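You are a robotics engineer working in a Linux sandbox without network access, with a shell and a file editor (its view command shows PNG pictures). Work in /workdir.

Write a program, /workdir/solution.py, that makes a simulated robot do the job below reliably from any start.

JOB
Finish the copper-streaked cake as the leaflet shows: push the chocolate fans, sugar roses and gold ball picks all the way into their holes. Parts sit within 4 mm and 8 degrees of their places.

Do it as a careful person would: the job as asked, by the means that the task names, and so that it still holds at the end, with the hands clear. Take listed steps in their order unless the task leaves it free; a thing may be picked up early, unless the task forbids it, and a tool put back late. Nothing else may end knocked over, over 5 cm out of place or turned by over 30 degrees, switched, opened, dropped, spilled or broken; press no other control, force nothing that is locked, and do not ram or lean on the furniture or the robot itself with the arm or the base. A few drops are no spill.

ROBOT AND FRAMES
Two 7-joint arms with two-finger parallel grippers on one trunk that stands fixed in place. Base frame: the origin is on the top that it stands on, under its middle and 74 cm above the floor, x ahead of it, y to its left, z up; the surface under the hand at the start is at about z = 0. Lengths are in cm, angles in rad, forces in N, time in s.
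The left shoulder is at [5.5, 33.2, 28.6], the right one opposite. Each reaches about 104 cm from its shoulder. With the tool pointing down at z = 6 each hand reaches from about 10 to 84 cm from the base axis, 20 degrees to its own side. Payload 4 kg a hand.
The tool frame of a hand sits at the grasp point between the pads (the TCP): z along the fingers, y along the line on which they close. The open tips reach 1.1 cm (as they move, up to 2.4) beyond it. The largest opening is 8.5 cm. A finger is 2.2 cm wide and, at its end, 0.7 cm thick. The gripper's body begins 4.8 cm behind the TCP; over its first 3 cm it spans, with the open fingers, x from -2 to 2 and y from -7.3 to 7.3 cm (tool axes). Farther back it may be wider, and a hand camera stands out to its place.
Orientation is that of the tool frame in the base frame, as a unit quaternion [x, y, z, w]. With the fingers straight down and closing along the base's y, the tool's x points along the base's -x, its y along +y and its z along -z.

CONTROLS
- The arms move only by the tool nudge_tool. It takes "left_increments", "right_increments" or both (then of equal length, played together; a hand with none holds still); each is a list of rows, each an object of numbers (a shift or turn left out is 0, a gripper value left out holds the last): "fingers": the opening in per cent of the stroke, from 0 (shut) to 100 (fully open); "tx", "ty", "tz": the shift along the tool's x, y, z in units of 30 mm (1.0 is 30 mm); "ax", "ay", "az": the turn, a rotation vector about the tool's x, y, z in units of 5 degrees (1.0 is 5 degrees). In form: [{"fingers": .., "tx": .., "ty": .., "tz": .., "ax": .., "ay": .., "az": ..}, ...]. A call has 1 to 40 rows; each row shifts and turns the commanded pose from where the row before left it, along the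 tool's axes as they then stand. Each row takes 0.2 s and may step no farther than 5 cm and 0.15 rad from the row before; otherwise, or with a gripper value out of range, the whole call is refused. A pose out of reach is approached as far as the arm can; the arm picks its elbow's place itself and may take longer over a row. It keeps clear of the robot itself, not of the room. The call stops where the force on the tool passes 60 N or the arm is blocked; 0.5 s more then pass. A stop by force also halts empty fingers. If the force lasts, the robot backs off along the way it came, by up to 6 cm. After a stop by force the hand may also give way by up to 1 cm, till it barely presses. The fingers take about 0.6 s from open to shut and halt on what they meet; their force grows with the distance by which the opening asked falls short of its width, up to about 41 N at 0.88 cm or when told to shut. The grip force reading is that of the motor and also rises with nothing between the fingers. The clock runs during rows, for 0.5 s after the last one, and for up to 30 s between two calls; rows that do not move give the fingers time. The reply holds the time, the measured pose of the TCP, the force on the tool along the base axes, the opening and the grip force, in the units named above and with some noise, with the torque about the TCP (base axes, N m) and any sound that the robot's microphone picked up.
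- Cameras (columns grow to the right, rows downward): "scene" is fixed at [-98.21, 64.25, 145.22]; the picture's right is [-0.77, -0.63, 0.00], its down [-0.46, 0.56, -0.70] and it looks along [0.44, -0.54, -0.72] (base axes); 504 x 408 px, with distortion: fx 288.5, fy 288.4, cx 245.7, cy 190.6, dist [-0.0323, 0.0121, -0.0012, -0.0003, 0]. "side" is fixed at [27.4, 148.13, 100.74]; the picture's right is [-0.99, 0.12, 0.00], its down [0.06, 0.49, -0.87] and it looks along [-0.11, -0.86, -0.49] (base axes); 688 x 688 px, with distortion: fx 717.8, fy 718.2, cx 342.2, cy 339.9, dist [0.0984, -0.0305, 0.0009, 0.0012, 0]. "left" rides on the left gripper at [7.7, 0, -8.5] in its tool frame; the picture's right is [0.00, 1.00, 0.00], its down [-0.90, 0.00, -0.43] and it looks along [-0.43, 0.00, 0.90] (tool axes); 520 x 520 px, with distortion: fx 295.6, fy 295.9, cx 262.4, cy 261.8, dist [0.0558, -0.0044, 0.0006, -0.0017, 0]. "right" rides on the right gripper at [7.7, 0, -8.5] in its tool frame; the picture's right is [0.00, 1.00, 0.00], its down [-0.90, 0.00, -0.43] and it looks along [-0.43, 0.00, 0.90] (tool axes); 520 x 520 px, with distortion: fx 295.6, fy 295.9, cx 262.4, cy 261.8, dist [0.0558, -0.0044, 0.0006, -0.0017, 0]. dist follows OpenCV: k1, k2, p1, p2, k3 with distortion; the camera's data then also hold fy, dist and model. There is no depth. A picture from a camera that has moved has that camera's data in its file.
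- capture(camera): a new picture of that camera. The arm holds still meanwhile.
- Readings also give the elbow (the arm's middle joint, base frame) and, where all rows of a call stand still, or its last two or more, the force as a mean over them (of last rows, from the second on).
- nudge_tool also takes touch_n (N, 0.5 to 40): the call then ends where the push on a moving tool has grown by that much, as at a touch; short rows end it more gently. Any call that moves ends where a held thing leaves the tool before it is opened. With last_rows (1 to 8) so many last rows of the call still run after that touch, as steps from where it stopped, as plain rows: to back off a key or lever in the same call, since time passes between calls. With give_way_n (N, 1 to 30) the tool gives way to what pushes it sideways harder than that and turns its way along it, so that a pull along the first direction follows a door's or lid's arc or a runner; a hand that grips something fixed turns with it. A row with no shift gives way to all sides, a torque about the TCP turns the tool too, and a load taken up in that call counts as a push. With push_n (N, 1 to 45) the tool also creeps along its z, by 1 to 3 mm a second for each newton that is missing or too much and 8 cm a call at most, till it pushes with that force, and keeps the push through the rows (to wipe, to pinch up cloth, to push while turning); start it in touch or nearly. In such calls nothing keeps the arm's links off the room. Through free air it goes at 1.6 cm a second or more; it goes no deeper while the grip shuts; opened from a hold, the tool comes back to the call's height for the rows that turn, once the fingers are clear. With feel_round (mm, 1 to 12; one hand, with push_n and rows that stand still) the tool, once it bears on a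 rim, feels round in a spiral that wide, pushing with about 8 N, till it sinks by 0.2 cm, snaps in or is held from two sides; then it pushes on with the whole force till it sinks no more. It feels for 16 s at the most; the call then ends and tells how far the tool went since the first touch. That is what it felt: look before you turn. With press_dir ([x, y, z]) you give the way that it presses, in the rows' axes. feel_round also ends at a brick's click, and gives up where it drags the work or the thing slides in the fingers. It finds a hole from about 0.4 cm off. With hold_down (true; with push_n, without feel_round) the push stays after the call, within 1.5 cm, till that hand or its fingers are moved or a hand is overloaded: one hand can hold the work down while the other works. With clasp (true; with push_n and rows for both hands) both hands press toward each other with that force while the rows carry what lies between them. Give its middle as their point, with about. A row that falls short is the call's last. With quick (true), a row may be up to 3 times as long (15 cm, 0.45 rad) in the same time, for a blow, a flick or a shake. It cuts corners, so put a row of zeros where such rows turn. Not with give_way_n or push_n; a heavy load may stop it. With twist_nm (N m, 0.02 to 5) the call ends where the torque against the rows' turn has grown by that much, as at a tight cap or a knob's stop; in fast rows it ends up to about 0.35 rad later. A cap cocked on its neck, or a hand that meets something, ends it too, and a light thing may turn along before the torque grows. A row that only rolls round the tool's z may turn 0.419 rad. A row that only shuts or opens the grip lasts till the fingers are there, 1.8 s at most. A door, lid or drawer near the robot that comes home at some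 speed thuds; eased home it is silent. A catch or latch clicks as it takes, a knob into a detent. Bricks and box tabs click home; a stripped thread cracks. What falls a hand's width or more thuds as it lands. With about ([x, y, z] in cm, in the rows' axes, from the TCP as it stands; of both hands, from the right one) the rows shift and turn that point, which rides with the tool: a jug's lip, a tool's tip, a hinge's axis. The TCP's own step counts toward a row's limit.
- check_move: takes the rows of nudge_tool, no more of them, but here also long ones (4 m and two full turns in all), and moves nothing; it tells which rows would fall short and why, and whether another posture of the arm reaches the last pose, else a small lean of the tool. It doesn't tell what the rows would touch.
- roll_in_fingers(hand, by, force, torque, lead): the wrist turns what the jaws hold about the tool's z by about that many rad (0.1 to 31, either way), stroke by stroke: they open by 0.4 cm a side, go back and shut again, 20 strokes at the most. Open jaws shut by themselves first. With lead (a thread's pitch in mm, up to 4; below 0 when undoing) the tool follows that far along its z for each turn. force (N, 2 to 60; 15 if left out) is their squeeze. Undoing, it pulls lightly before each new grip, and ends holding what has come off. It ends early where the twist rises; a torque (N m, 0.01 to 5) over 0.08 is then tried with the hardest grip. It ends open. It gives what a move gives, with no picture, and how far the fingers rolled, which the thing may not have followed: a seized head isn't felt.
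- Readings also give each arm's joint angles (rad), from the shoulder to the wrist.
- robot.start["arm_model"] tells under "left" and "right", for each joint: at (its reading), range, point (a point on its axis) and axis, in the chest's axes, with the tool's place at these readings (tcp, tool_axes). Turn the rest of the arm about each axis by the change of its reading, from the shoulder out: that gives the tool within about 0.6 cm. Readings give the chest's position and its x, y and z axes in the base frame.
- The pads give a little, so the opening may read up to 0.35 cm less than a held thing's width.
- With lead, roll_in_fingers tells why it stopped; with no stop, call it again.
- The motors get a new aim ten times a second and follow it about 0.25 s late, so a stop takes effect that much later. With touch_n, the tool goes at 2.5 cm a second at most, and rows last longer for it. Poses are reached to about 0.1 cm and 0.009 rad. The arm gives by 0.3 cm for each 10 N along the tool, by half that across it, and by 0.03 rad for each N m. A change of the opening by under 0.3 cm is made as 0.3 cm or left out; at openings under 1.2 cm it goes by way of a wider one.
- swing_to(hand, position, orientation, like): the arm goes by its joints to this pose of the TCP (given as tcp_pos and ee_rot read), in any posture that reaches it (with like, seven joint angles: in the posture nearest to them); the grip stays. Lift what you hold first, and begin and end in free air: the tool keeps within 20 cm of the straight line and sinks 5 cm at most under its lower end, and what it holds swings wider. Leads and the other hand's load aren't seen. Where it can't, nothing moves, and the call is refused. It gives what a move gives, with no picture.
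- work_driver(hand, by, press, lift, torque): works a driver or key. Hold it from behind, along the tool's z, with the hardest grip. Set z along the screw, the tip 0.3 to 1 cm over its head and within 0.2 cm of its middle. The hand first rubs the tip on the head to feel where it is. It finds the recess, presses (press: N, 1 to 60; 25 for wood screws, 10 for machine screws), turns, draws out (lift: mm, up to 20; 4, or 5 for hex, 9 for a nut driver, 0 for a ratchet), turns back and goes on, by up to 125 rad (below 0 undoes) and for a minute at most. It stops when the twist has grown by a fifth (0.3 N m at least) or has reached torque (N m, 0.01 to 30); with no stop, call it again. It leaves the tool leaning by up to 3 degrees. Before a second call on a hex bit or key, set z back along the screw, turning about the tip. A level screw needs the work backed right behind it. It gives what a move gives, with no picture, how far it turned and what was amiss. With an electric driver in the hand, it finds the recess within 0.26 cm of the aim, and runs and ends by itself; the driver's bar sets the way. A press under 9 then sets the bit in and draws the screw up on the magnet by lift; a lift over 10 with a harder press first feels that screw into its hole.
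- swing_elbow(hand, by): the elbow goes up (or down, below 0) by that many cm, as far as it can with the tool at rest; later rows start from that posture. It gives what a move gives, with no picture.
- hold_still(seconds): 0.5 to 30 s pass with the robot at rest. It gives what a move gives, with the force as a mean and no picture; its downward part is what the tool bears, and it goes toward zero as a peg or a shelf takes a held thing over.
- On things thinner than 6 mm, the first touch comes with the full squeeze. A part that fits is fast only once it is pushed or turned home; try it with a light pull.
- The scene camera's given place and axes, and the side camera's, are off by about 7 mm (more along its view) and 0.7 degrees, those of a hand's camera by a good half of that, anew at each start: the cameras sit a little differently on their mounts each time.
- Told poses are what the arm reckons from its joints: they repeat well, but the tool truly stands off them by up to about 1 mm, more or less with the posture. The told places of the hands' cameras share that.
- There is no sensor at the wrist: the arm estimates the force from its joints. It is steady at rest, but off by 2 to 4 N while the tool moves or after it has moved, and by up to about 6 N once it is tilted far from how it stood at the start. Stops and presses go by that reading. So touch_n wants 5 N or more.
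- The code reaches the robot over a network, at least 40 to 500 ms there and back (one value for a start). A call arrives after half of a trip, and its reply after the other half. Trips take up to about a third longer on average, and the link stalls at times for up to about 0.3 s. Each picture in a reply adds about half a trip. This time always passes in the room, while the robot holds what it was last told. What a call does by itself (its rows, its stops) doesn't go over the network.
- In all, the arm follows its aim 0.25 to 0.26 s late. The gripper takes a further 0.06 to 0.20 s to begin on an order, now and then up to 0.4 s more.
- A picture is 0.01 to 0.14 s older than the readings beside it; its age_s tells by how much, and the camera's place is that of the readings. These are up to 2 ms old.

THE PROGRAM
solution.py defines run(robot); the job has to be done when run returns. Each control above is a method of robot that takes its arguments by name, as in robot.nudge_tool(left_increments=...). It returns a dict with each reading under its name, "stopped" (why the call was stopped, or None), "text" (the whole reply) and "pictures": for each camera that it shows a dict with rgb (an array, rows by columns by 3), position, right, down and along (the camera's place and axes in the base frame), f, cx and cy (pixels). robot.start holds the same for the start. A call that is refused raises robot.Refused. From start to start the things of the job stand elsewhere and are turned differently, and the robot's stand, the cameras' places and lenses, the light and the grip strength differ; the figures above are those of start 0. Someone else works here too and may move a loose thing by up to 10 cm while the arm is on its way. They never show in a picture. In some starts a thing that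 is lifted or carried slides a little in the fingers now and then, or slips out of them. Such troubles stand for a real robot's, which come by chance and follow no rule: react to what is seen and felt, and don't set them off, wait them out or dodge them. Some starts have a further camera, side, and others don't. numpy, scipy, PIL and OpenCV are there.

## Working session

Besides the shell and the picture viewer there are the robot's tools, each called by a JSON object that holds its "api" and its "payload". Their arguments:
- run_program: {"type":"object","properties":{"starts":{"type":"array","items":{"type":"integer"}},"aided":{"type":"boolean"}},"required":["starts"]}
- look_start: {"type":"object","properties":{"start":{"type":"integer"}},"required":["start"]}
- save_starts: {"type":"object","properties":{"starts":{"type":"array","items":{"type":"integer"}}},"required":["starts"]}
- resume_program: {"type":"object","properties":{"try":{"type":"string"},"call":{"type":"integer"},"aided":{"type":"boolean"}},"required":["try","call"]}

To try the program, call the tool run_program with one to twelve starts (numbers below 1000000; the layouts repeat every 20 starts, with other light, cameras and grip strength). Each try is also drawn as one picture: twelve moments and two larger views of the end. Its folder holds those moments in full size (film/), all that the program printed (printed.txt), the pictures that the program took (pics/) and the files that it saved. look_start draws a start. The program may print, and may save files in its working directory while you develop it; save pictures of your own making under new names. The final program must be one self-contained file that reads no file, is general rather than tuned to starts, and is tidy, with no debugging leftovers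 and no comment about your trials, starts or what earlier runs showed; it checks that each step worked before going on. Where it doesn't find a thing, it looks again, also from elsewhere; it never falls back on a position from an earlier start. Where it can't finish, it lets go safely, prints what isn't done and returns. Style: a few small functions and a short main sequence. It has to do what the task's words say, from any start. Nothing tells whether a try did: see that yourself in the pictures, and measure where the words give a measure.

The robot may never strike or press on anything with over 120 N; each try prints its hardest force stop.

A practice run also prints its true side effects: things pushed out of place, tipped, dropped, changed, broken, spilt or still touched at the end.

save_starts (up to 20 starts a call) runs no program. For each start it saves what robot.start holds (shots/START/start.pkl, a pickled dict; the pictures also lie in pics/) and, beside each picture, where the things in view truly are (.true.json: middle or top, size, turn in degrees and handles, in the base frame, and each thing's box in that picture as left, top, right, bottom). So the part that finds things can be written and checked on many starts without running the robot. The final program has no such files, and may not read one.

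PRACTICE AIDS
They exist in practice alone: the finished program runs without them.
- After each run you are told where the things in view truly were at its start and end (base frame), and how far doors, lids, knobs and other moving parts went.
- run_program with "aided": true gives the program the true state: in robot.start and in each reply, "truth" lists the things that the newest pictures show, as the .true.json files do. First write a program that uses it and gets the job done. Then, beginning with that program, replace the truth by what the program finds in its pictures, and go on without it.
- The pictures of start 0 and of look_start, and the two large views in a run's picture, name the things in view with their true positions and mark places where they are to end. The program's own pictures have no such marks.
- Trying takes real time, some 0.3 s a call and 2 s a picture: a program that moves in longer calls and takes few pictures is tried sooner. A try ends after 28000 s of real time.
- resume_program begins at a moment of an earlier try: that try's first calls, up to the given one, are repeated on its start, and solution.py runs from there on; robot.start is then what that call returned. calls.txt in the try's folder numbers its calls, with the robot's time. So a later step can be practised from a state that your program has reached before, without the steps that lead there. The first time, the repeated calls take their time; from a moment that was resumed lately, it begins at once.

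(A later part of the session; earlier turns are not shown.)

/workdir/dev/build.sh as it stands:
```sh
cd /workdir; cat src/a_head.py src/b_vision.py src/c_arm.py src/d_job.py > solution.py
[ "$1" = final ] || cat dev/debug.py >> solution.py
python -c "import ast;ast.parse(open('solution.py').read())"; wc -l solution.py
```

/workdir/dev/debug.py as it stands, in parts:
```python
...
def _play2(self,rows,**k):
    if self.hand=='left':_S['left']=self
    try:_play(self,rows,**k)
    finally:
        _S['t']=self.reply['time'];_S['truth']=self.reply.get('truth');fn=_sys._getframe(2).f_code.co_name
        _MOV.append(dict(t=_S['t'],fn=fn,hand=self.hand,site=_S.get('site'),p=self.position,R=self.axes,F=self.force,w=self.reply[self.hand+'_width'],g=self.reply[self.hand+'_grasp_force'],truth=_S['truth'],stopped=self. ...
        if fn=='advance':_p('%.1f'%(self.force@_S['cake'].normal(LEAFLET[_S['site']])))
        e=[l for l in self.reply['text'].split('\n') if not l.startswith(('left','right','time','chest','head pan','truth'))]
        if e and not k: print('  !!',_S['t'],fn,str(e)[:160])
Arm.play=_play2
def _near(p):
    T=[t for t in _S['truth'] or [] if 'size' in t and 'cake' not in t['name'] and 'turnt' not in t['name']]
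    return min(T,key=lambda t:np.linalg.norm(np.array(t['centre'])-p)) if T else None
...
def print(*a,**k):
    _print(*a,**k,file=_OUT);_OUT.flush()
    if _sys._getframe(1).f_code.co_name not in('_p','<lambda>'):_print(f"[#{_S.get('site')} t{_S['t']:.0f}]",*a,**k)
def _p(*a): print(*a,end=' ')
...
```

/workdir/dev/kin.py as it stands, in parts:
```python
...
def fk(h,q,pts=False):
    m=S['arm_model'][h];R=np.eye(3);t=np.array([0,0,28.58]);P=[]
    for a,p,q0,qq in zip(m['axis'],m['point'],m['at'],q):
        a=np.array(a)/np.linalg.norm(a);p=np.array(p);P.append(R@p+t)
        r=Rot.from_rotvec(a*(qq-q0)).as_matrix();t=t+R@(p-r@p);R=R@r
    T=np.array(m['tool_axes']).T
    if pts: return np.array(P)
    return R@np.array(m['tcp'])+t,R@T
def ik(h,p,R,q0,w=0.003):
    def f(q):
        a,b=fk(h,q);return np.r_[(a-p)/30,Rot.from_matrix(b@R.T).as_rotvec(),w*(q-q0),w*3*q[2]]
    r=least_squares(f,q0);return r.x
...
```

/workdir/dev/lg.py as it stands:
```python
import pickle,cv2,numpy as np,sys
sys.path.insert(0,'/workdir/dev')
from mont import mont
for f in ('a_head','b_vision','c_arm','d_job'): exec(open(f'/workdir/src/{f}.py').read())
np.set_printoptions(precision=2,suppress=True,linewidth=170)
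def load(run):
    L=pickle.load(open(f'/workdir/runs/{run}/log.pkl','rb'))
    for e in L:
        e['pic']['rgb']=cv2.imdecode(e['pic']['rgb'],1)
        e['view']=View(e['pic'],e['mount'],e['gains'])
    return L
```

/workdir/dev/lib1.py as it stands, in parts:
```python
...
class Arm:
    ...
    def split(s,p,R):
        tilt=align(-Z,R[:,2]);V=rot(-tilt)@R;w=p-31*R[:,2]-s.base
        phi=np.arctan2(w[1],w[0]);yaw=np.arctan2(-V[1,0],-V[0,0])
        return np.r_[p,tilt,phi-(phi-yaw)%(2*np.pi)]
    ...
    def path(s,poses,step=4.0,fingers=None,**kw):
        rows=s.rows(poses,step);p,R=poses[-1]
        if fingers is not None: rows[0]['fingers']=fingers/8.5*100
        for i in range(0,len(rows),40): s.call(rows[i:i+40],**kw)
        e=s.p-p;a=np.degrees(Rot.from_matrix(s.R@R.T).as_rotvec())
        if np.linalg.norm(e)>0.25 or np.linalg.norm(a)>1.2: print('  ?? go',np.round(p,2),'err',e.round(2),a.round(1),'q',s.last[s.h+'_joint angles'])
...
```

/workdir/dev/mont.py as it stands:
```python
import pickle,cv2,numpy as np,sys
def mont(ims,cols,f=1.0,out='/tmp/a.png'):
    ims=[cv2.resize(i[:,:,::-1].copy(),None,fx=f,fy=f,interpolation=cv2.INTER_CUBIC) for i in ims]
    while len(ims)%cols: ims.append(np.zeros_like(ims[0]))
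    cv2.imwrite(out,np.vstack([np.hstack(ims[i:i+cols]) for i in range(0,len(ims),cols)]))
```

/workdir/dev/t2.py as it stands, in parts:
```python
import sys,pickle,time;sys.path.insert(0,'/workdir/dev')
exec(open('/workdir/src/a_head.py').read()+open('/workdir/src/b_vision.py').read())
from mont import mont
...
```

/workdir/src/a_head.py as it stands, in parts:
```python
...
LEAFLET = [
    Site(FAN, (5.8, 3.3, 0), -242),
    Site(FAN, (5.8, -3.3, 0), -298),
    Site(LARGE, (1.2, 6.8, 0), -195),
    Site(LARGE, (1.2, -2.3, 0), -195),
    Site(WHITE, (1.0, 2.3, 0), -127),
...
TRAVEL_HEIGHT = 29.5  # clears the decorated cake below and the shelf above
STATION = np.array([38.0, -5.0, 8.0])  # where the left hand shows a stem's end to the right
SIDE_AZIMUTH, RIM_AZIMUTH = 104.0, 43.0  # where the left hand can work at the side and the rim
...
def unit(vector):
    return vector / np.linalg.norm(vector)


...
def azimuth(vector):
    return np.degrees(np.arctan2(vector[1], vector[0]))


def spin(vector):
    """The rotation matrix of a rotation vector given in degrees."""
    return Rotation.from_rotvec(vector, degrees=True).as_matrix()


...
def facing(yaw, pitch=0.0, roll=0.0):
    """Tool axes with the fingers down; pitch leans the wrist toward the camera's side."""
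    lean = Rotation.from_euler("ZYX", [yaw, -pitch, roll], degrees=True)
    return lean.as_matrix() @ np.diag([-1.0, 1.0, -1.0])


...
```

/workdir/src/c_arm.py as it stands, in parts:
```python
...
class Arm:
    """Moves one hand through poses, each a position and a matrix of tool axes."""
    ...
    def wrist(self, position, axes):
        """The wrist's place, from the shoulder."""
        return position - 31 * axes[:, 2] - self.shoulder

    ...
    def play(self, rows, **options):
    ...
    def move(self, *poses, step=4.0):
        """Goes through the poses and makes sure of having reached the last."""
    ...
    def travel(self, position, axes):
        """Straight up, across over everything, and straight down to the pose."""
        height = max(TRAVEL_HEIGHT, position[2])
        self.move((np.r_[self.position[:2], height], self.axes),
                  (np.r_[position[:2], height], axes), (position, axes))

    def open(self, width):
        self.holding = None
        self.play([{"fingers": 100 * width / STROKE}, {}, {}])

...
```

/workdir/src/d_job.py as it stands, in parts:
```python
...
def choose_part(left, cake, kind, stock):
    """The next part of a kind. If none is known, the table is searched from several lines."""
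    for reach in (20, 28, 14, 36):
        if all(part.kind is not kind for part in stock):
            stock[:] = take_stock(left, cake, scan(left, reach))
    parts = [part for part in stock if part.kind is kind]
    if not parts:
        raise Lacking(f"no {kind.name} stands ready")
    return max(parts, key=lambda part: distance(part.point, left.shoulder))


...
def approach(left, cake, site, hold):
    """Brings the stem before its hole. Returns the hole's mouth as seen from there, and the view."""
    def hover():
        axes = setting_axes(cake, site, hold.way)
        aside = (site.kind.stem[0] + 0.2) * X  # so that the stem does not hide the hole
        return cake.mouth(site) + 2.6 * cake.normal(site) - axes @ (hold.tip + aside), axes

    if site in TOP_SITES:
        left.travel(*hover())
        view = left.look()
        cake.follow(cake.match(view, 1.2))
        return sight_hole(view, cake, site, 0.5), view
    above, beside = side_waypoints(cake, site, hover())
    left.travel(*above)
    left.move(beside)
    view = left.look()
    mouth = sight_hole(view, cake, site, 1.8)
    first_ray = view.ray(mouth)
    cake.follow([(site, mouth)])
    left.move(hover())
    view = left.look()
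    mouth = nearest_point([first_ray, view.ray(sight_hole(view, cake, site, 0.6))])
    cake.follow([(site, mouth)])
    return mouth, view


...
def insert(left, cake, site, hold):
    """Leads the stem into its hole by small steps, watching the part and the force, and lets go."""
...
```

```bash
cd /workdir && cat > dev/align.py <<'E'
exec(open('/workdir/dev/lg.py').read())
C=np.array([29.22,29.97,16.54])
def align(run,verbose=True):
    M=pickle.load(open(f'/workdir/runs/{run}/mov.pkl','rb'));out=[]
    for i,m in enumerate(M):
        if m['fn']=='advance' and M[i-1]['fn']=='advance' and M[i-2]['fn']!='advance' and m['site']<10:
            site=LEAFLET[m['site']];E=[]
            for mm in M[i-1:i+1]:
                T=mm['truth'];yaw=[t for t in T if 'platter' in t['name']][0]['now']
                hole=C+spin(yaw*Z)@site.hole
                P=[t for t in T if 'size' in t and 'cake' not in t['name'] and 'turnt' not in t['name']]
                t=min(P,key=lambda t:np.linalg.norm(np.array(t['centre'])-mm['p']))
                E.append((np.array(t['centre'])-hole)*[1,1,0]@mm['R'])
            out.append(np.mean(E,0)[:2])
            if verbose:print(m['site'],site.kind.name[:5],E[0][:2],E[1][:2],'depth',round(16.54-t['foot_top_z'][0],2),'tilt',t['tilt'],'yaw',yaw)
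    out=np.array(out);print(run,'mean',out.mean(0),'sd',out.std(0),'max',np.linalg.norm(out,axis=1).max().round(2))
if __name__=='__main__':
    for r in sys.argv[2:]: align(r,sys.argv[1]=='v')
E
python dev/align.py v 012_start7 012_start9 012_start10 012_start11; grep -n -E ' (518|521)\.' runs/012_start10/calls.txt
```

```text
0 choco [0.19 0.01] [0.05 0.05] depth -0.36 tilt 1 yaw 0.0
1 choco [0.13 0.02] [ 0.16 -0.11] depth -0.16 tilt 1 yaw -0.7
2 large [0.23 0.17] [0.13 0.2 ] depth -0.06 tilt 1 yaw -1.8
3 large [-0.04  0.12] [0.05 0.09] depth -0.16 tilt 1 yaw -3.5
4 white [-0.02  0.19] [-0.01  0.05] depth -0.26 tilt 1 yaw -6.5
5 pink  [0.12 0.26] [0.12 0.26] depth -0.26 tilt 6 yaw -8.8
5 pink  [0.19 0.02] [0.12 0.14] depth -0.16 tilt 1 yaw -8.5
5 pink  [0.08 0.  ] [0.2  0.07] depth -0.06 tilt 2 yaw -7.6
6 pink  [-0.05  0.16] [-0.05  0.16] depth -0.26 tilt 1 yaw -6.6
7 small [-0.06  0.02] [-0.13  0.08] depth -0.16 tilt 1 yaw -5.9
8 small [-0.01  0.24] [-0.04  0.15] depth -0.06 tilt 0 yaw -4.9
9 small [-0.04  0.16] [-0.04  0.16] depth -0.26 tilt 1 yaw -3.9
012_start7 mean [0.05 0.11] sd [0.09 0.08] max 0.29
0 choco [-0.04  0.  ] [ 0.01 -0.08] depth -0.36 tilt 1 yaw 0.0
1 choco [ 0.05 -0.1 ] [ 0.05 -0.1 ] depth -0.36 tilt 1 yaw 0.2
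1 choco [-0.01 -0.19] [-0.01 -0.19] depth -0.26 tilt 1 yaw 0.1
2 large [0.13 0.04] [ 0.11 -0.05] depth -0.26 tilt 1 yaw 0.3
3 large [ 0.06 -0.04] [-0.01  0.08] depth -0.26 tilt 1 yaw 0.3
4 white [-0.01  0.1 ] [0.07 0.04] depth -0.26 tilt 1 yaw -0.2
5 pink  [ 0.14 -0.05] [-0.05 -0.02] depth -0.26 tilt 3 yaw -3.2
5 pink  [ 0.14 -0.05] [ 0.04 -0.04] depth -0.16 tilt 1 yaw -3.2
6 pink  [-0.07  0.15] [-0.13  0.07] depth -0.26 tilt 0 yaw -3.2
7 small [0.03 0.15] [0.03 0.15] depth -0.26 tilt 1 yaw -3.0
8 small [-0.03  0.09] [0.06 0.07] depth -0.26 tilt 1 yaw -2.9
9 small [0.03 0.05] [0.03 0.05] depth -0.36 tilt 1 yaw -2.9
012_start9 mean [0.03 0.  ] sd [0.05 0.09] max 0.19
0 choco [0.05 0.05] [-0.08 -0.13] depth -0.46 tilt 1 yaw 0.0
1 choco [-0.08 -0.19] [-0.03 -0.11] depth -0.46 tilt 1 yaw -0.5
2 large [ 0.11 -0.05] [ 0.01 -0.03] depth -0.36 tilt 1 yaw 0.3
3 large [0.1  0.04] [ 0.05 -0.15] depth -0.36 tilt 1 yaw -0.1
4 white [ 0.16 -0.  ] [0.07 0.06] depth -0.26 tilt 1 yaw 0.3
5 pink  [ 0.12 -0.05] [0.04 0.06] depth -0.36 tilt 1 yaw -1.5
6 pink  [0.01 0.11] [-0.06  0.03] depth -0.36 tilt 1 yaw -0.9
7 small [-0.01  0.11] [-0.01  0.11] depth -0.46 tilt 1 yaw 0.0
8 small [0.14 0.11] [0.03 0.02] depth -0.36 tilt 1 yaw 0.6
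9 small [0.02 0.1 ] [0.12 0.12] depth -0.36 tilt 1 yaw 1.4
012_start10 mean [0.04 0.01] sd [0.06 0.08] max 0.16
0 choco [0.05 0.05] [-0.12 -0.04] depth -0.36 tilt 1 yaw 0.0
1 choco [0.02 0.03] [ 0.11 -0.01] depth -0.36 tilt 1 yaw 0.3
2 large [-0.07  0.1 ] [-0.22 -0.07] depth -0.26 tilt 1 yaw 0.2
3 large [-0.17  0.04] [-0.17  0.04] depth -0.26 tilt 1 yaw 1.3
4 white [-0.14 -0.11] [-0.08 -0.03] depth -0.26 tilt 1 yaw -1.3
4 white [-0.08 -0.03] [-0.08 -0.03] depth -0.26 tilt 1 yaw -1.3
5 pink  [ 0.   -0.05] [-0.09 -0.04] depth -0.26 tilt 1 yaw 0.3
6 pink  [-0.23 -0.18] [-0.17 -0.1 ] depth -0.26 tilt 0 yaw 0.5
7 small [-0.02 -0.02] [-0.14 -0.18] depth -0.26 tilt 1 yaw -0.6
8 small [-0.15  0.13] [-0.19 -0.06] depth -0.26 tilt 2 yaw -0.5
9 small [-0.14 -0.07] [-0.14 -0.07] depth -0.26 tilt 1 yaw -0.7
012_start11 mean [-0.1  -0.03] sd [0.07 0.06] max 0.24
367:367 518.8 s nudge_tool
368:368 521.0 s nudge_tool
369:369 521.8 s nudge_tool
```

```bash
cd /workdir && python - <<'E'
exec(open('/workdir/dev/lg.py').read())
R=[]
for s in (7,9,10,11):
    M=pickle.load(open(f'runs/012_start{s}/mov.pkl','rb'))
    for site in range(10):
        A=[m for m in M if m['fn']=='advance' and m['site']==site]
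        if len(A)==9:
            P=np.array([m['p']+m['R']@[0,0,5.7] for m in A]);d=P[:,:2]-np.median(P[:,:2],0);R.append(d)
            if s==10 and site in(3,7):print(d.T, np.diff(P[:,2]))
R=np.array(R);print(R.std(0).T,R.mean(0).T)
print([np.corrcoef(R[:,i].ravel(),R[:,i+1].ravel())[0,1].round(2) for i in range(8)])
E
cat > solution.py <<'E'
import numpy as np
E
cat src/a_head.py src/b_vision.py src/c_arm.py src/d_job.py > solution.py; cat >> solution.py <<'E'
def run(robot):
    np.set_printoptions(precision=2,suppress=True,linewidth=170)
    left=Arm(robot,'left');print(left.reply['left_joint angles'],robot.start['arm_model']['left']['range'])
    R=np.array([[0.51,-0.36,0.78],[0,0,0],[-0.28,-0.93,-0.24]]);R[0]=unit(R[0]);R[2]=unit(R[2]-R[0]*(R[0]@R[2]));R[1]=np.cross(R[2],R[0]);R=R.T
    rows=left.rows([(np.array([27.56,51.67,11.65]),R)],4.0)
    print(len(rows));print(robot.check_move(left_increments=rows)['text'])
    left.play(rows);print(left.reply['text'])
E
```

```text
[[ 0.02  0.02 -0.09  0.   -0.05  0.04 -0.03  0.03 -0.11]
 [-0.16  0.04  0.01 -0.12 -0.06  0.01  0.02  0.   -0.03]] [-0.7  -0.61 -0.19 -0.41 -0.23 -0.45 -0.46 -0.67]
[[ 0.07  0.08 -0.05 -0.09  0.    0.03  0.02 -0.   -0.03]
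 [ 0.   -0.08  0.04  0.04 -0.02 -0.05 -0.03  0.03  0.01]] [-0.68 -0.52 -0.31 -0.37 -0.21 -0.48 -0.45 -0.72]
[[0.04 0.05 0.05 0.04 0.04 0.04 0.03 0.04 0.04]
 [0.05 0.04 0.04 0.04 0.04 0.04 0.04 0.04 0.03]] [[ 0.02 -0.01  0.   -0.01 -0.01 -0.01 -0.    0.    0.  ]
 [-0.04 -0.    0.01  0.01  0.   -0.    0.    0.    0.  ]]
[np.float64(-0.45), np.float64(-0.37), np.float64(-0.2), np.float64(-0.11), np.float64(-0.1), np.float64(0.04), np.float64(-0.17), np.float64(-0.21)]
```

{"api": "resume_program", "payload": {"try": "012_start10", "call": 367, "aided": false}}

```text
start 10: the program ran to its end; ended at 521 s after 2 calls; force stops 0; side effects: small ball is still touched; picture: runs/013_start10/film.png
truly, at the start (base frame, cm): copper-streaked cake middle [29.2, 30.0, 10.4], turned -90.0 degrees; copper chocolate fan middle [24.1, 7.0, 5.3], turned -90.0 degrees; copper chocolate fan middle [24.1, -2.0, 5.3], turned -90.0 degrees; large gold ball pick middle [23.9, 65.1, 4.3], turned -90.0 degrees; large gold ball pick middle [24.0, 58.1, 4.3], turned -90.0 degrees; white sugar rose middle [18.4, 9.5, 3.9], turned -90.0 degrees; pink sugar rose middle [18.6, 2.6, 3.9], turned -90.0 degrees; pink sugar rose middle [18.6, -4.4, 3.9], turned -90.0 degrees; small gold ball pick middle [23.8, 51.0, 3.7], turned -90.0 degrees; small gold ball pick middle [18.5, 49.1, 3.7], turned -90.0 degrees; small gold ball pick middle [18.4, 54.9, 3.7], turned -90.0 degrees; small gold ball pick middle [18.5, 60.7, 3.7], turned -90.0 degrees; small gold ball pick middle [18.5, 66.5, 3.7], turned -90.0 degrees; cake topper leaflet middle [60.6, -1.4, 13.3], turned -88.0 degrees; low turntable platter middle [29.2, 30.0, 3.7], turned to -0.0 degrees (shut 0.0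, open 360.0); cake topper board middle [31.7, 30.0, 1.7], turned -90.0 degrees
truly, at the end (base frame, cm): copper-streaked cake middle [29.2, 30.0, 10.4], turned -168.0 degrees; copper chocolate fan middle [27.2, 23.6, 17.8], turned 164.0 degrees; copper chocolate fan middle [33.7, 25.0, 17.8], turned -140.0 degrees; large gold ball pick middle [36.1, 30.2, 16.8], turned -167.0 degrees; large gold ball pick middle [27.2, 28.3, 16.8], turned -169.0 degrees; white sugar rose middle [31.7, 29.5, 16.4], turned -165.0 degrees; pink sugar rose middle [22.5, 28.0, 16.4], turned -166.0 degrees; pink sugar rose middle [34.1, 34.9, 16.4], turned -167.0 degrees; small gold ball pick middle [30.2, 37.7, 16.2], turned -169.0 degrees; small gold ball pick middle [18.5, 49.1, 3.7], turned -90.0 degrees; small gold ball pick middle [31.9, 49.9, 22.2], turned -165.0 degrees; small gold ball pick middle [23.1, 32.7, 16.2], turned -169.0 degrees; small gold ball pick middle [29.2, 33.8, 16.2], turned -168.0 degrees; cake topper leaflet middle [60.6, -1.4, 13.3], turned -88.0 degrees; low turntable platter middle [29.2, 30.0, 3.7], turned to -77.9 degrees (shut 0.0, open 360.0); low turntable middle [29.2, 30.0, 2.1], turned -90.0 degrees
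truly, parts that move: low turntable platter turns from 0 (shut) to 360 (open) degrees: -0 at the start, -77.9 to 2.6 on the way, -77.9 at the end
[-2.794, -0.169, -2.004, 1.808, -0.157, 1.267, 0.834] [[-3.05433, 3.05433], [-2.19911, 2.19911], [-3.05433, 3.05433], [0.03491, 2.53073], [-3.05433, 3.05433], [-2.04204, 2.04204], [-3.05433, 3.05433]]
20
left hand would fall short: row 6, 7, 8, 9, 10, 11, 12, 13, 14, 15, 16, 17, 18, 19, 20 (row 6: joint 1 at its end (1 is at the shoulder); short by 1.0 cm and 0.087 rad; another posture of the arm reaches the last pose)
time: 521.1
left_tcp_pos: [31.83, 51.0, 25.04]
left_ee_rot: [0.975, -0.151, -0.022, 0.163]
left_wrist_force: [-2.0, -0.1, -1.5]
left_torque: [0.2, -0.39, 0.26]
left_width: 1.88
left_grasp_force: 9.7
left_joint angles: [-3.061, -0.771, -1.557, 1.74, -0.67, 1.77, 1.93]
left_elbow: [35.59, 29.41, 58.31]
left hand out of reach, approached as far as the arm can: row 6 (row 6: joint 1 at its end (1 is at the shoulder); short by 1.0 cm and 0.087 rad)
right_tcp_pos: [38.05, -11.97, 6.54]
right_ee_rot: [0.579, 0.58, 0.405, -0.405]
right_wrist_force: [0.2, -2.1, 0.7]
right_torque: [0.15, -0.01, 0.19]
right_width: 8.51
right_grasp_force: 0.0
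right_joint angles: [-0.681, 1.218, -0.574, 2.178, -1.114, 0.658, 3.061]
right_elbow: [36.2, -58.31, 43.41]
left joints allow a turn about the tool's z of: [1.222, -5.061]
chest position: [0.01, -0.0, 28.59]
chest axes: [[1.0, 0.0, 0.0], [0.0, 1.0, 0.0], [0.0, 0.0, 1.0]]
```

```bash
cd /workdir && sed -i "s/stopped=self.reply\['stopped'\])/stopped=self.reply['stopped'],q=np.array(self.reply[self.hand+'_joint angles']))/" dev/debug.py && sed -i "s/if not l.startswith(('left','right','time','chest','head pan','truth'))\]/if not l.startswith(('left_','right_','left joints','right joints','time','chest','head pan','truth'))]/" dev/debug.py && python - <<'E'
p='/workdir/src/c_arm.py';s=open(p).read()
s=s.replace('''    def open(self, width):''','''    def untwist(self):
        """In free air, swings back to the plain posture if the upper arm has twisted out of it."""
        angles = self.reply[self.hand + "_joint angles"]
        if abs(angles[2]) < 0.8:
            return
        heading = np.radians(azimuth(self.wrist(self.position, self.axes)))
        try:
            self.reply = self.robot.swing_to(
                hand=self.hand, position=self.reply[self.hand + "_tcp_pos"],
                orientation=self.reply[self.hand + "_ee_rot"],
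                like=[-float(heading), 0.0, 0.0, angles[3], 0.0, angles[5], angles[6]])
        except self.robot.Refused as refusal:
            print(f"The posture stays as it is: {refusal}")

    def open(self, width):''')
open(p,'w').write(s)
p='/workdir/src/d_job.py';s=open(p).read()
s=s.replace('''    left.travel(*above)
    left.move(beside)''','''    left.travel(*above)
    left.untwist()
    left.move(beside)''')
open(p,'w').write(s)
p='/workdir/dev/debug.py';s=open(p).read()
s=s.replace("def _near(p):","""_untwist=Arm.untwist
def _untwist2(self):
    q=np.array(self.reply[self.hand+'_joint angles']);t=self.reply['time'];_untwist(self);_p('UNTWIST',q,'->',np.array(self.reply[self.hand+'_joint angles']),round(self.reply['time']-t,1),self.reply['stopped'])
Arm.untwist=_untwist2
def _near(p):""").replace("not in('_p','<lambda>')","not in('_p','<lambda>','_untwist2')")
open(p,'w').write(s)
E
sh dev/build.sh; python - <<'E'
import sys;sys.path.insert(0,'/workdir/dev')
from kin import *
np.set_printoptions(precision=2,suppress=True,linewidth=150)
q0=np.array([-2.794, -0.169, -2.004, 1.808, -0.157, 1.267, 0.834]);p,R=fk('left',q0)
q1=ik('left',p,R,np.array([-0.57,0,0,1.8,0,1.27,0.8]));print(q1,p)
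for a in np.linspace(0,1,7):
    pp,RR=fk('left',q0+(q1-q0)*a);print(pp,RR[:,2])
E
```

```text
992 solution.py
[-0.58  0.07  0.    1.83  0.    1.24  0.58] [33.23 50.81 29.47]
[33.23 50.81 29.47] [-0.  0. -1.]
[32.85 50.46 31.4 ] [ 0.04  0.04 -1.  ]
[32.49 50.37 32.59] [ 0.07  0.05 -1.  ]
[32.3  50.5  32.84] [ 0.09  0.04 -1.  ]
[32.39 50.71 32.21] [ 0.08  0.01 -1.  ]
[32.73 50.85 30.95] [ 0.05 -0.   -1.  ]
[33.23 50.81 29.47] [-0.  0. -1.]
```

{"api": "run_program", "payload": {"starts": [10,12], "aided": true}}

```text
start 10: the program ran to its end; ended at 921 s after 575 calls; force stops 0; side effects: none; picture: runs/014_start10/film.png
truly, at the start (base frame, cm): copper-streaked cake middle [29.2, 30.0, 10.4], turned -90.0 degrees; copper chocolate fan middle [24.1, 7.0, 5.3], turned -90.0 degrees; copper chocolate fan middle [24.1, -2.0, 5.3], turned -90.0 degrees; large gold ball pick middle [23.9, 65.1, 4.3], turned -90.0 degrees; large gold ball pick middle [24.0, 58.1, 4.3], turned -90.0 degrees; white sugar rose middle [18.4, 9.5, 3.9], turned -90.0 degrees; pink sugar rose middle [18.6, 2.6, 3.9], turned -90.0 degrees; pink sugar rose middle [18.6, -4.4, 3.9], turned -90.0 degrees; small gold ball pick middle [23.8, 51.0, 3.7], turned -90.0 degrees; small gold ball pick middle [18.5, 49.1, 3.7], turned -90.0 degrees; small gold ball pick middle [18.4, 54.9, 3.7], turned -90.0 degrees; small gold ball pick middle [18.5, 60.7, 3.7], turned -90.0 degrees; small gold ball pick middle [18.5, 66.5, 3.7], turned -90.0 degrees; cake topper leaflet middle [60.6, -1.4, 13.3], turned -88.0 degrees; low turntable platter middle [29.2, 30.0, 3.7], turned to -0.0 degrees (shut 0.0, open 360.0); cake topper board middle [31.7, 30.0, 1.7], turned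 -90.0 degrees
truly, at the end (base frame, cm): copper-streaked cake middle [29.2, 30.0, 10.4], turned -168.0 degrees; copper chocolate fan middle [27.2, 23.7, 17.8], turned 164.0 degrees; copper chocolate fan middle [33.7, 25.1, 17.8], turned -139.0 degrees; large gold ball pick middle [36.2, 30.3, 16.8], turned -167.0 degrees; large gold ball pick middle [27.3, 28.3, 16.8], turned -169.0 degrees; white sugar rose middle [31.7, 29.5, 16.4], turned -167.0 degrees; pink sugar rose middle [22.6, 27.9, 16.4], turned -167.0 degrees; pink sugar rose middle [34.1, 34.9, 16.4], turned -166.0 degrees; small gold ball pick middle [30.1, 37.8, 16.2], turned -168.0 degrees; small gold ball pick middle [32.5, -4.5, 3.3], turned -51.0 degrees; small gold ball pick middle [29.7, -3.7, 1.7], turned -115.0 degrees; small gold ball pick middle [23.1, 32.7, 16.2], turned -168.0 degrees; small gold ball pick middle [29.1, 33.9, 16.2], turned -169.0 degrees; low turntable platter middle [29.2, 30.0, 3.7], turned to -77.5 degrees (shut 0.0, open 360.0); low turntable middle [29.2, 30.0, 2.1], turned -90.0 degrees; cake topper leaflet middle [60.6, -1.4, 13.3], turned -88.0 degrees
truly, parts that move: low turntable platter turns from 0 (shut) to 360 (open) degrees: -0 at the start, -77.5 to 1.1 on the way, -77.5 at the end
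10 t836] small ball pick: the stem does not go in
[#10 t857] small ball pick: the small ball pick is not where it was
[#10 t886]   !! 885.7 travel ["left hand out of reach, approached as far as the arm can: row 14 (row 14: the arm would meet the robot's body; short by 3.2 cm and 0.0 rad)"]
[#10 t886] small ball pick: a pose is out of reach
[#10 t890]   !! 890.0 travel ['left hand out of reach, approached as far as the arm can: row 7 (row 7: joint 4 at its end (1 is at the shoulder); short by 0.8 cm and 0.0 rad)']
[#10 t890] small ball pick: a pose is out of reach
[#10 t892]   !! 892.1 travel ["left hand out of reach, approached as far as the arm can: row 1 (row 1: the arm would meet the robot's body; short by 2.3 cm and 0.0 rad)"]
[#10 t892] small ball pick: a pose is out of reach
[#11 t897]   !! 896.8 travel ['left hand out of reach, approached as far as the arm can: row 9 (row 9: joint 4 at its end (1 is at the shoulder); short by 0.6 cm and 0.0 rad)']
[#11 t897] small ball pick: a pose is out of reach
[#11 t899]   !! 898.9 travel ["left hand out of reach, approached as far as the arm can: row 1 (row 1: the arm would meet the robot's body; short by 2.3 cm and 0.0 rad)"]
[#11 t899] small ball pick: a pose is out of reach
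[#11 t903]   !! 903.4 travel ['left hand out of reach, approached as far as the arm can: row 9 (row 9: joint 4 at its end (1 is at the shoulder); short by 0.5 cm and 0.0 rad)']
[#11 t903] small ball pick: a pose is out of reach
[#11 t908]   !! 907.5 travel ['left hand out of reach, approached as far as the arm can: row 9 (row 9: joint 4 at its end (1 is at the shoulder); short by 0.6 cm and 0.0 rad)']
[#11 t908] small ball pick: a pose is out of reach
[#11 t912]   !! 911.7 travel ['left hand out of reach, approached as far as the arm can: row 9 (row 9: joint 4 at its end (1 is at the shoulder); short by 0.6 cm and 0.0 rad)']
[#11 t912] small ball pick: a pose is out of reach
[#11 t916]   !! 915.9 travel ['left hand out of reach, approached as far as the arm can: row 9 (row 9: joint 4 at its end (1 is at the shoulder); short by 0.6 cm and 0.0 rad)']
[#11 t916] small ball pick: a pose is out of reach
[#11 t917]   !! 916.8 travel ["left hand out of reach, approached as far as the arm can: row 1 (row 1: the arm would meet the robot's body; short by 2.9 cm and 0.0 rad)"]
[#11 t917] Stopped early: a pose is out of reach
[#11 t921] Not done: part 11 of the leaflet, a small ball pick
[#11 t921] Not done: part 12 of the leaflet, a small ball pick

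start 12: the program ran to its end; ended at 1014 s after 663 calls; force stops 0; side effects: none; picture: runs/014_start12/film.png
truly, at the start (base frame, cm): copper-streaked cake middle [29.2, 30.0, 10.4], turned -90.0 degrees; copper chocolate fan middle [24.1, 7.0, 5.3], turned -90.0 degrees; copper chocolate fan middle [24.1, -2.0, 5.3], turned -90.0 degrees; large gold ball pick middle [23.9, 65.1, 4.3], turned -90.0 degrees; large gold ball pick middle [24.0, 58.1, 4.3], turned -90.0 degrees; white sugar rose middle [18.4, 9.5, 3.9], turned -90.0 degrees; pink sugar rose middle [18.6, 2.6, 3.9], turned -90.0 degrees; pink sugar rose middle [18.6, -4.4, 3.9], turned -90.0 degrees; small gold ball pick middle [23.9, 51.0, 3.7], turned -90.0 degrees; small gold ball pick middle [18.5, 49.1, 3.7], turned -90.0 degrees; small gold ball pick middle [18.5, 54.9, 3.7], turned -90.0 degrees; small gold ball pick middle [18.5, 60.7, 3.7], turned -90.0 degrees; small gold ball pick middle [18.5, 66.5, 3.7], turned -90.0 degrees; cake topper leaflet middle [60.5, -5.5, 13.3], turned -92.0 degrees; low turntable platter middle [29.2, 30.0, 3.7], turned to -0.0 degrees (shut 0.0, open 360.0); cake topper board middle [31.7, 30.0, 1.7], turned -90.0 degrees
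truly, at the end (base frame, cm): copper-streaked cake middle [29.2, 30.0, 10.4], turned -90.0 degrees; copper chocolate fan middle [35.1, 26.7, 17.8], turned -118.0 degrees; copper chocolate fan middle [35.1, 33.4, 17.8], turned -62.0 degrees; large gold ball pick middle [30.5, 36.8, 16.8], turned -89.0 degrees; large gold ball pick middle [30.4, 27.7, 16.8], turned -89.0 degrees; white sugar rose middle [30.3, 32.3, 16.4], turned -89.0 degrees; pink sugar rose middle [29.9, 23.1, 16.4], turned -88.0 degrees; pink sugar rose middle [25.4, 35.8, 16.4], turned -86.0 degrees; small gold ball pick middle [21.8, 32.6, 16.2], turned -90.0 degrees; small gold ball pick middle [29.7, -5.8, 1.7], turned -90.0 degrees; small gold ball pick middle [30.1, -2.6, 1.7], turned -128.0 degrees; small gold ball pick middle [25.3, 24.6, 16.2], turned -88.0 degrees; small gold ball pick middle [25.4, 30.8, 16.2], turned -88.0 degrees; low turntable platter middle [29.2, 30.0, 3.7], turned to 0.1 degrees (shut 0.0, open 360.0); cake topper board middle [31.7, 30.0, 1.7], turned -90.0 degrees; cake topper leaflet middle [60.5, -5.5, 13.3], turned -92.0 degrees
truly, parts that move: low turntable platter turns from 0 (shut) to 360 (open) degrees: -0 at the start, -76.6 to 0.1 on the way, 0.1 at the end
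06.2 withdraw ['left hand out of reach, approached as far as the arm can: row 1 (row 1: joint 1 at its end (1 is at the shoulder); short by 2.8 cm and 0.0 rad)']
[#10 t806] small ball pick: a pose is out of reach; trying again
[#10 t821] The posture stays as it is: it found no way there; nothing moved
[#10 t824]   !! 823.6 approach ['left hand out of reach, approached as far as the arm can: row 6 (row 6: joint 1 at its end (1 is at the shoulder); short by 0.8 cm and 0.087 rad)']
[#10 t825]   !! 825.3 withdraw ['left hand out of reach, approached as far as the arm can: row 1 (row 1: joint 1 at its end (1 is at the shoulder); short by 2.9 cm and 0.0 rad)']
[#10 t825] small ball pick: a pose is out of reach; trying again
[#10 t840] The posture stays as it is: it found no way there; nothing moved
[#10 t843]   !! 842.7 approach ['left hand out of reach, approached as far as the arm can: row 6 (row 6: joint 1 at its end (1 is at the shoulder); short by 0.9 cm and 0.087 rad)']
[#10 t844]   !! 844.4 withdraw ['left hand out of reach, approached as far as the arm can: row 1 (row 1: joint 1 at its end (1 is at the shoulder); short by 2.9 cm and 0.0 rad)']
[#10 t844] small ball pick: a pose is out of reach; trying again
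[#10 t860] The posture stays as it is: it found no way there; nothing moved
[#10 t862]   !! 862.0 approach ['left hand out of reach, approached as far as the arm can: row 6 (row 6: joint 1 at its end (1 is at the shoulder); short by 0.9 cm and 0.087 rad)']
[#10 t864]   !! 863.7 withdraw ['left hand out of reach, approached as far as the arm can: row 1 (row 1: joint 1 at its end (1 is at the shoulder); short by 2.9 cm and 0.0 rad)']
[#10 t864] small ball pick: a pose is out of reach; trying again
[#10 t870] small ball pick: the stem does not go in
[#10 t895] small ball pick: the part is not in the fingers
[#10 t906] small ball pick: the part is not in the fingers
[#10 t916] small ball pick: the part is not in the fingers
[#10 t926] small ball pick: the part is not in the fingers
[#11 t936] small ball pick: the part is not in the fingers
[#11 t947] small ball pick: the part is not in the fingers
[#11 t957] small ball pick: the part is not in the fingers
[#11 t968] small ball pick: the part is not in the fingers
[#11 t978] small ball pick: the part is not in the fingers
[#11 t989] small ball pick: the part is not in the fingers
[#11 t1014] Not done: part 11 of the leaflet, a small ball pick
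[#11 t1014] Not done: part 12 of the leaflet, a small ball pick
```

```bash
cd /workdir && python - <<'E'
exec(open('/workdir/dev/lg.py').read())
M=pickle.load(open('runs/014_start12/mov.pkl','rb'))
last=None
for m in M:
    if m['hand']=='left' and m['t']<660 and (last is None or abs(m['q'][2]-last)>0.25):
        print(m['site'],m['t'],m['fn'],m['p'].round(0),m['q']);last=m['q'][2]
E
grep -m3 UNTW runs/014_start1[02]/trace.txt | cut -c1-250
```

```text
None 9.7 travel [20. 60. 29.] [-1.19  0.02 -0.09  1.89  0.01  1.24  1.09]
None 12.6 travel [20. 30. 30.] [-1.12 -0.61 -0.57  2.18 -0.31  1.5   0.66]
None 15.5 travel [20. -0. 30.] [-1.02 -0.76 -1.3   1.72 -0.73  1.65 -0.25]
None 18.4 travel [22. 30. 31.] [-0.62 -0.59 -0.34  2.2  -0.26  1.34  0.36]
None 21.3 calibrate [26. 30. 28.] [-0.72 -0.28 -0.63  2.14 -0.18  1.25  0.17]
None 24.9 calibrate [30. 26. 28.] [-1.33 -0.44 -1.1   2.02 -0.4   1.34 -1.21]
None 26.6 calibrate [29. 31. 29.] [-1.35 -0.05 -0.83  2.05 -0.42  1.37 -0.91]
None 30.2 calibrate [25. 35. 27.] [-1.27 -0.07 -0.58  2.15 -0.37  1.35  0.84]
None 34.8 calibrate [25. 25. 27.] [-0.11  0.08 -0.97  2.05  0.35  1.39 -1.  ]
None 40.5 calibrate [29. 34. 28.] [-0.49 -0.14 -0.37  2.08 -0.06  1.19  1.72]
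0 60.7 travel [24. -2. 14.] [ 0.62  0.52 -0.67  1.92  0.43  0.84  0.07]
0 74.7 travel [38. -5. 16.] [ 0.84  0.59 -0.05  1.55  0.04  1.   -2.47]
0 78.2 measure [38. -5. 16.] [ 0.6   0.63 -0.45  1.55  0.32  1.03 -1.15]
1 103.5 travel [24.  7. 14.] [ 0.33  0.41 -0.8   2.15  0.42  0.74  0.21]
1 118.6 travel [38. -5. 16.] [ 0.72  0.6  -0.23  1.55  0.14  1.01 -2.56]
1 122.1 measure [38. -5. 16.] [ 0.5   0.69 -0.63  1.53  0.44  1.09 -1.24]
1 127.6 travel [36. 28. 27.] [-1.01  0.42 -1.58  1.93  0.44  1.26  1.36]
1 142.4 travel [38. -5. 16.] [ 0.63  0.63 -0.39  1.54  0.27  1.03 -2.67]
1 145.9 measure [38. -5. 16.] [ 0.4   0.74 -0.82  1.54  0.58  1.11 -1.35]
1 151.4 travel [36. 27. 27.] [-0.86  0.82 -1.9   1.93  0.75  1.56  0.9 ]
2 172.9 travel [24. 65. 12.] [-1.89  1.13 -1.59  2.01  1.16  1.4   0.19]
2 185.4 travel [38. -5. 14.] [-1.87 -0.71 -2.39  1.58 -0.54  1.07 -1.94]
2 195.6 advance [31. 37. 24.] [-2.15  0.1  -2.09  2.15  0.18  1.01  0.25]
3 213.6 travel [24. 58. 12.] [-1.8   0.68 -1.24  2.2   0.85  0.9   0.33]
3 226.2 travel [38. -5. 14.] [-1.99 -0.67 -2.6   1.56 -0.39  1.02 -2.07]
3 233.8 travel [30. 28. 25.] [-1.97  0.13 -2.31  2.14  0.21  1.06 -0.14]
4 254.5 travel [19. 10. 11.] [-1.72 -0.29 -2.6   2.33 -0.26  0.58 -1.57]
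4 272.9 travel [30. 32. 25.] [-2.07  0.14 -2.13  2.13  0.12  1.08 -1.02]
5 293.8 travel [19. -4. 11.] [-1.58 -0.51 -2.63  1.95 -0.35  0.77 -0.68]
5 305.8 travel [38. -5. 14.] [-1.81 -0.76 -2.26  1.57 -0.64  1.11 -1.87]
5 309.3 measure [38. -5. 14.] [-2.   -0.67 -2.63  1.56 -0.35  1.02 -0.53]
5 313.9 travel [25. 36. 25.] [-2.11  0.37 -2.24  2.24  0.33  1.14 -0.14]
6 334.4 travel [19.  3. 11.] [-1.64 -0.4  -2.62  2.15 -0.32  0.68 -1.66]
6 352.2 travel [30. 23. 25.] [-1.81  0.07 -2.27  2.11  0.13  1.06 -1.42]
7 372.9 travel [18. 67. 11.] [-2.05  1.15 -1.62  2.05  1.18  1.42 -0.9 ]
7 385.7 travel [38. -5. 14.] [-1.96 -0.68 -2.57  1.57 -0.41  1.02 -2.05]
7 395.3 advance [26. 31. 23.] [-1.96  0.27 -2.27  2.26  0.28  1.07 -1.38]
8 414.3 travel [19. 61. 11.] [-1.99  1.29 -1.81  2.21  1.2   1.6  -0.04]
8 427.3 travel [38. -5. 13.] [-1.97 -0.69 -2.55  1.56 -0.43  1.03 -2.03]
9 455.4 travel [24. 51. 11.] [-1.77  0.77 -1.48  2.36  0.98  0.98 -0.54]
9 467.5 travel [38. -5. 14.] [-1.97 -0.68 -2.56  1.57 -0.41  1.02 -2.05]
9 477.8 advance [22. 33. 23.] [-1.98  0.38 -2.31  2.31  0.33  1.15 -0.69]
9 484.5 travel [38. -5. 14.] [-2.01 -0.67 -2.6   1.56 -0.42  1.04 -2.03]
9 494.7 advance [22. 33. 23.] [-2.    0.36 -2.33  2.31  0.32  1.15 -0.68]
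9 509.9 travel [24. 30. 31.] [-1.99  0.53 -2.65  2.18  0.37  1.32 -0.76]
9 516.6 travel [32. 43.  8.] [-1.29  0.74 -0.93  2.16  0.42  0.76 -1.3 ]
9 527.5 travel [24. 30. 31.] [-1.71  0.61 -2.56  2.17  0.46  1.4  -0.98]
10 533.7 travel [19. 56. 11.] [-1.91  1.09 -1.55  2.13  0.92  1.41 -1.15]
10 546.0 travel [38. -4. 13.] [-1.86 -0.69 -2.22  1.8  -0.96  0.99 -1.49]
10 550.0 measure [38. -5. 13.] [-2.11 -0.81 -2.55  1.35 -0.56  1.36 -0.34]
10 555.5 travel [33. 51. 30.] [-2.77 -0.16 -1.98  1.81 -0.15  1.26  0.83]
10 557.5 approach [32. 51. 25.] [-3.06 -0.81 -1.48  1.74 -0.7   1.81  1.97]
10 568.7 measure [38. -5. 14.] [-1.8  -1.09 -1.8   1.34 -1.02  1.68 -0.07]
10 575.9 approach [32. 51. 25.] [-3.06 -0.79 -1.53  1.74 -0.69  1.78  1.93]
10 587.1 measure [38. -5. 14.] [-1.81 -1.09 -1.8   1.35 -1.03  1.69 -0.06]
10 594.6 approach [32. 51. 25.] [-3.06 -0.83 -1.48  1.73 -0.71  1.83  1.98]
10 605.6 measure [38. -5. 14.] [-1.81 -1.09 -1.8   1.34 -1.01  1.69 -0.08]
10 612.9 approach [32. 51. 25.] [-3.06 -0.84 -1.46  1.74 -0.72  1.84  1.99]
10 624.1 measure [38. -5. 14.] [-1.8  -1.09 -1.81  1.35 -1.    1.67 -0.08]
10 631.5 approach [32. 51. 25.] [-3.06 -0.79 -1.52  1.74 -0.69  1.79  1.94]
10 642.7 measure [38. -5. 14.] [-1.81 -1.09 -1.81  1.32 -1.    1.69 -0.09]
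10 649.9 approach [32. 51. 25.] [-3.06 -0.83 -1.47  1.75 -0.71  1.82  1.98]
runs/014_start10/trace.txt:UNTWIST [-2.8  -0.14 -2.01  1.82 -0.14  1.26  0.83] -> [-2.8  -0.14 -2.01  1.82 -0.14  1.26  0.83] 0.0 None   !! 521.3 approach ['left hand out of reach, approached as far as the arm can: row 6 (row 6: joint 1 at its end (1
runs/014_start10/trace.txt:UNTWIST [-2.62 -0.26 -1.71  1.82 -0.27  1.29  0.98] -> [-2.62 -0.26 -1.71  1.82 -0.27  1.29  0.98] 0.0 None   !! 540.2 approach ['left hand out of reach, approached as far as the arm can: row 6 (row 6: joint 1 at its end (1
runs/014_start10/trace.txt:UNTWIST [-2.64 -0.27 -1.72  1.81 -0.28  1.3   0.99] -> [-2.64 -0.27 -1.72  1.81 -0.28  1.3   0.99] 0.0 None   !! 559.2 approach ['left hand out of reach, approached as far as the arm can: row 6 (row 6: joint 1 at its end (1
runs/014_start12/trace.txt:UNTWIST [-2.77 -0.16 -1.98  1.81 -0.15  1.26  0.83] -> [-2.77 -0.16 -1.98  1.81 -0.15  1.26  0.83] 0.0 None   !! 557.5 approach ['left hand out of reach, approached as far as the arm can: row 5 (row 5: joint 1 at its end (1
runs/014_start12/trace.txt:UNTWIST [-2.65 -0.28 -1.73  1.81 -0.29  1.3   1.01] -> [-2.65 -0.28 -1.73  1.81 -0.29  1.3   1.01] 0.0 None   !! 575.9 approach ['left hand out of reach, approached as far as the arm can: row 5 (row 5: joint 1 at its end (1
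runs/014_start12/trace.txt:UNTWIST [-2.63 -0.28 -1.71  1.8  -0.28  1.31  0.99] -> [-2.63 -0.28 -1.71  1.8  -0.28  1.31  0.99] 0.0 None   !! 594.6 approach ['left hand out of reach, approached as far as the arm can: row 6 (row 6: joint 1 at its end (1
```

```bash
cd /workdir && python - <<'E'
p='/workdir/src/c_arm.py';s=open(p).read()
a=s.index('    def untwist(self):');b=s.index('    def open(self, width):')
s=s[:a]+'''    def untwist(self):
        """The shoulder winds up as the hand goes to and fro. This unwinds it, with the hand still."""
        self.travel(np.r_[self.shoulder[:2] + UPRIGHT_REACH, TRAVEL_HEIGHT], facing(-180))
        heading = np.radians(azimuth(UPRIGHT_REACH))
        try:
            self.reply = self.robot.swing_elbow(hand=self.hand, by=40)
            angles = self.reply[self.hand + "_joint angles"]
            self.reply = self.robot.swing_to(
                hand=self.hand, position=self.reply[self.hand + "_tcp_pos"],
                orientation=self.reply[self.hand + "_ee_rot"],
                like=[-float(heading), 0.0, 0.0, angles[3], 0.0, angles[5], angles[6]])
        except self.robot.Refused as refusal:
            print(f"The arm's posture stays as it is: {refusal}")

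'''+s[b:]
open(p,'w').write(s)
p='/workdir/src/d_job.py';s=open(p).read()
s=s.replace('''    left.travel(*above)
    left.untwist()
''','''    left.untwist()
    left.travel(*above)
''').replace("(20, 28, 14, 36)","(20, 28, 36)")
open(p,'w').write(s)
p='/workdir/src/a_head.py';s=open(p).read()
s=s.replace("STATION = np","UPRIGHT_REACH = np.array([14.5, 27.0])  # of the left hand from its shoulder, with the upper arm upright\nSTATION = np")
open(p,'w').write(s)
E
grep -n -E ' (550|555)\.[0-9] s' runs/014_start12/calls.txt
cat src/a_head.py src/b_vision.py src/c_arm.py src/d_job.py > solution.py; cat >> solution.py <<'E'
def run(robot):
    np.set_printoptions(precision=2,suppress=True,linewidth=170)
    left=Arm(robot,'left');q=lambda s:print(s,left.reply['time'],left.position,left.reply['left_joint angles'],left.reply['left_elbow'],left.reply['stopped'])
    q('start');print(left.shoulder)
    se=robot.swing_elbow
    class P:
        Refused=robot.Refused
        def __getattr__(s,n):
            def f(**k):
                r=getattr(robot,n)(**k);print(n,r['time'],r.get('left_tcp_pos'),r.get('left_joint angles'),[l for l in r['text'].split('\n') if not l.startswith(('left_','right_','chest','time'))]);return r
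            return f
    left.robot=P()
    for i in range(2):
        left.untwist()
        left.travel(np.array([32.9,50.9,29.5]),facing(-180))
        R=np.array([[0.51,-0.36,0.78],[0,0,0],[-0.28,-0.93,-0.24]]);R[0]=unit(R[0]);R[2]=unit(R[2]-R[0]*(R[0]@R[2]));R[1]=np.cross(R[2],R[0]);R=R.T
        left.move((np.array([27.56,51.67,11.65]),R));q('beside')
        left.move((np.array([32.9,50.9,29.5]),facing(-180)))
        left.travel(np.array([18.5,49.1,12]),facing(-130,15))
        left.travel(np.array([38,-5,13.5]),facing(-90,15));left.move((np.array([38,-5,13.5]),facing(-180,15)))
E
```

```text
387:387 550.0 s nudge_tool
388:388 550.1 s capture
389:389 550.4 s capture
390:390 555.5 s nudge_tool
```

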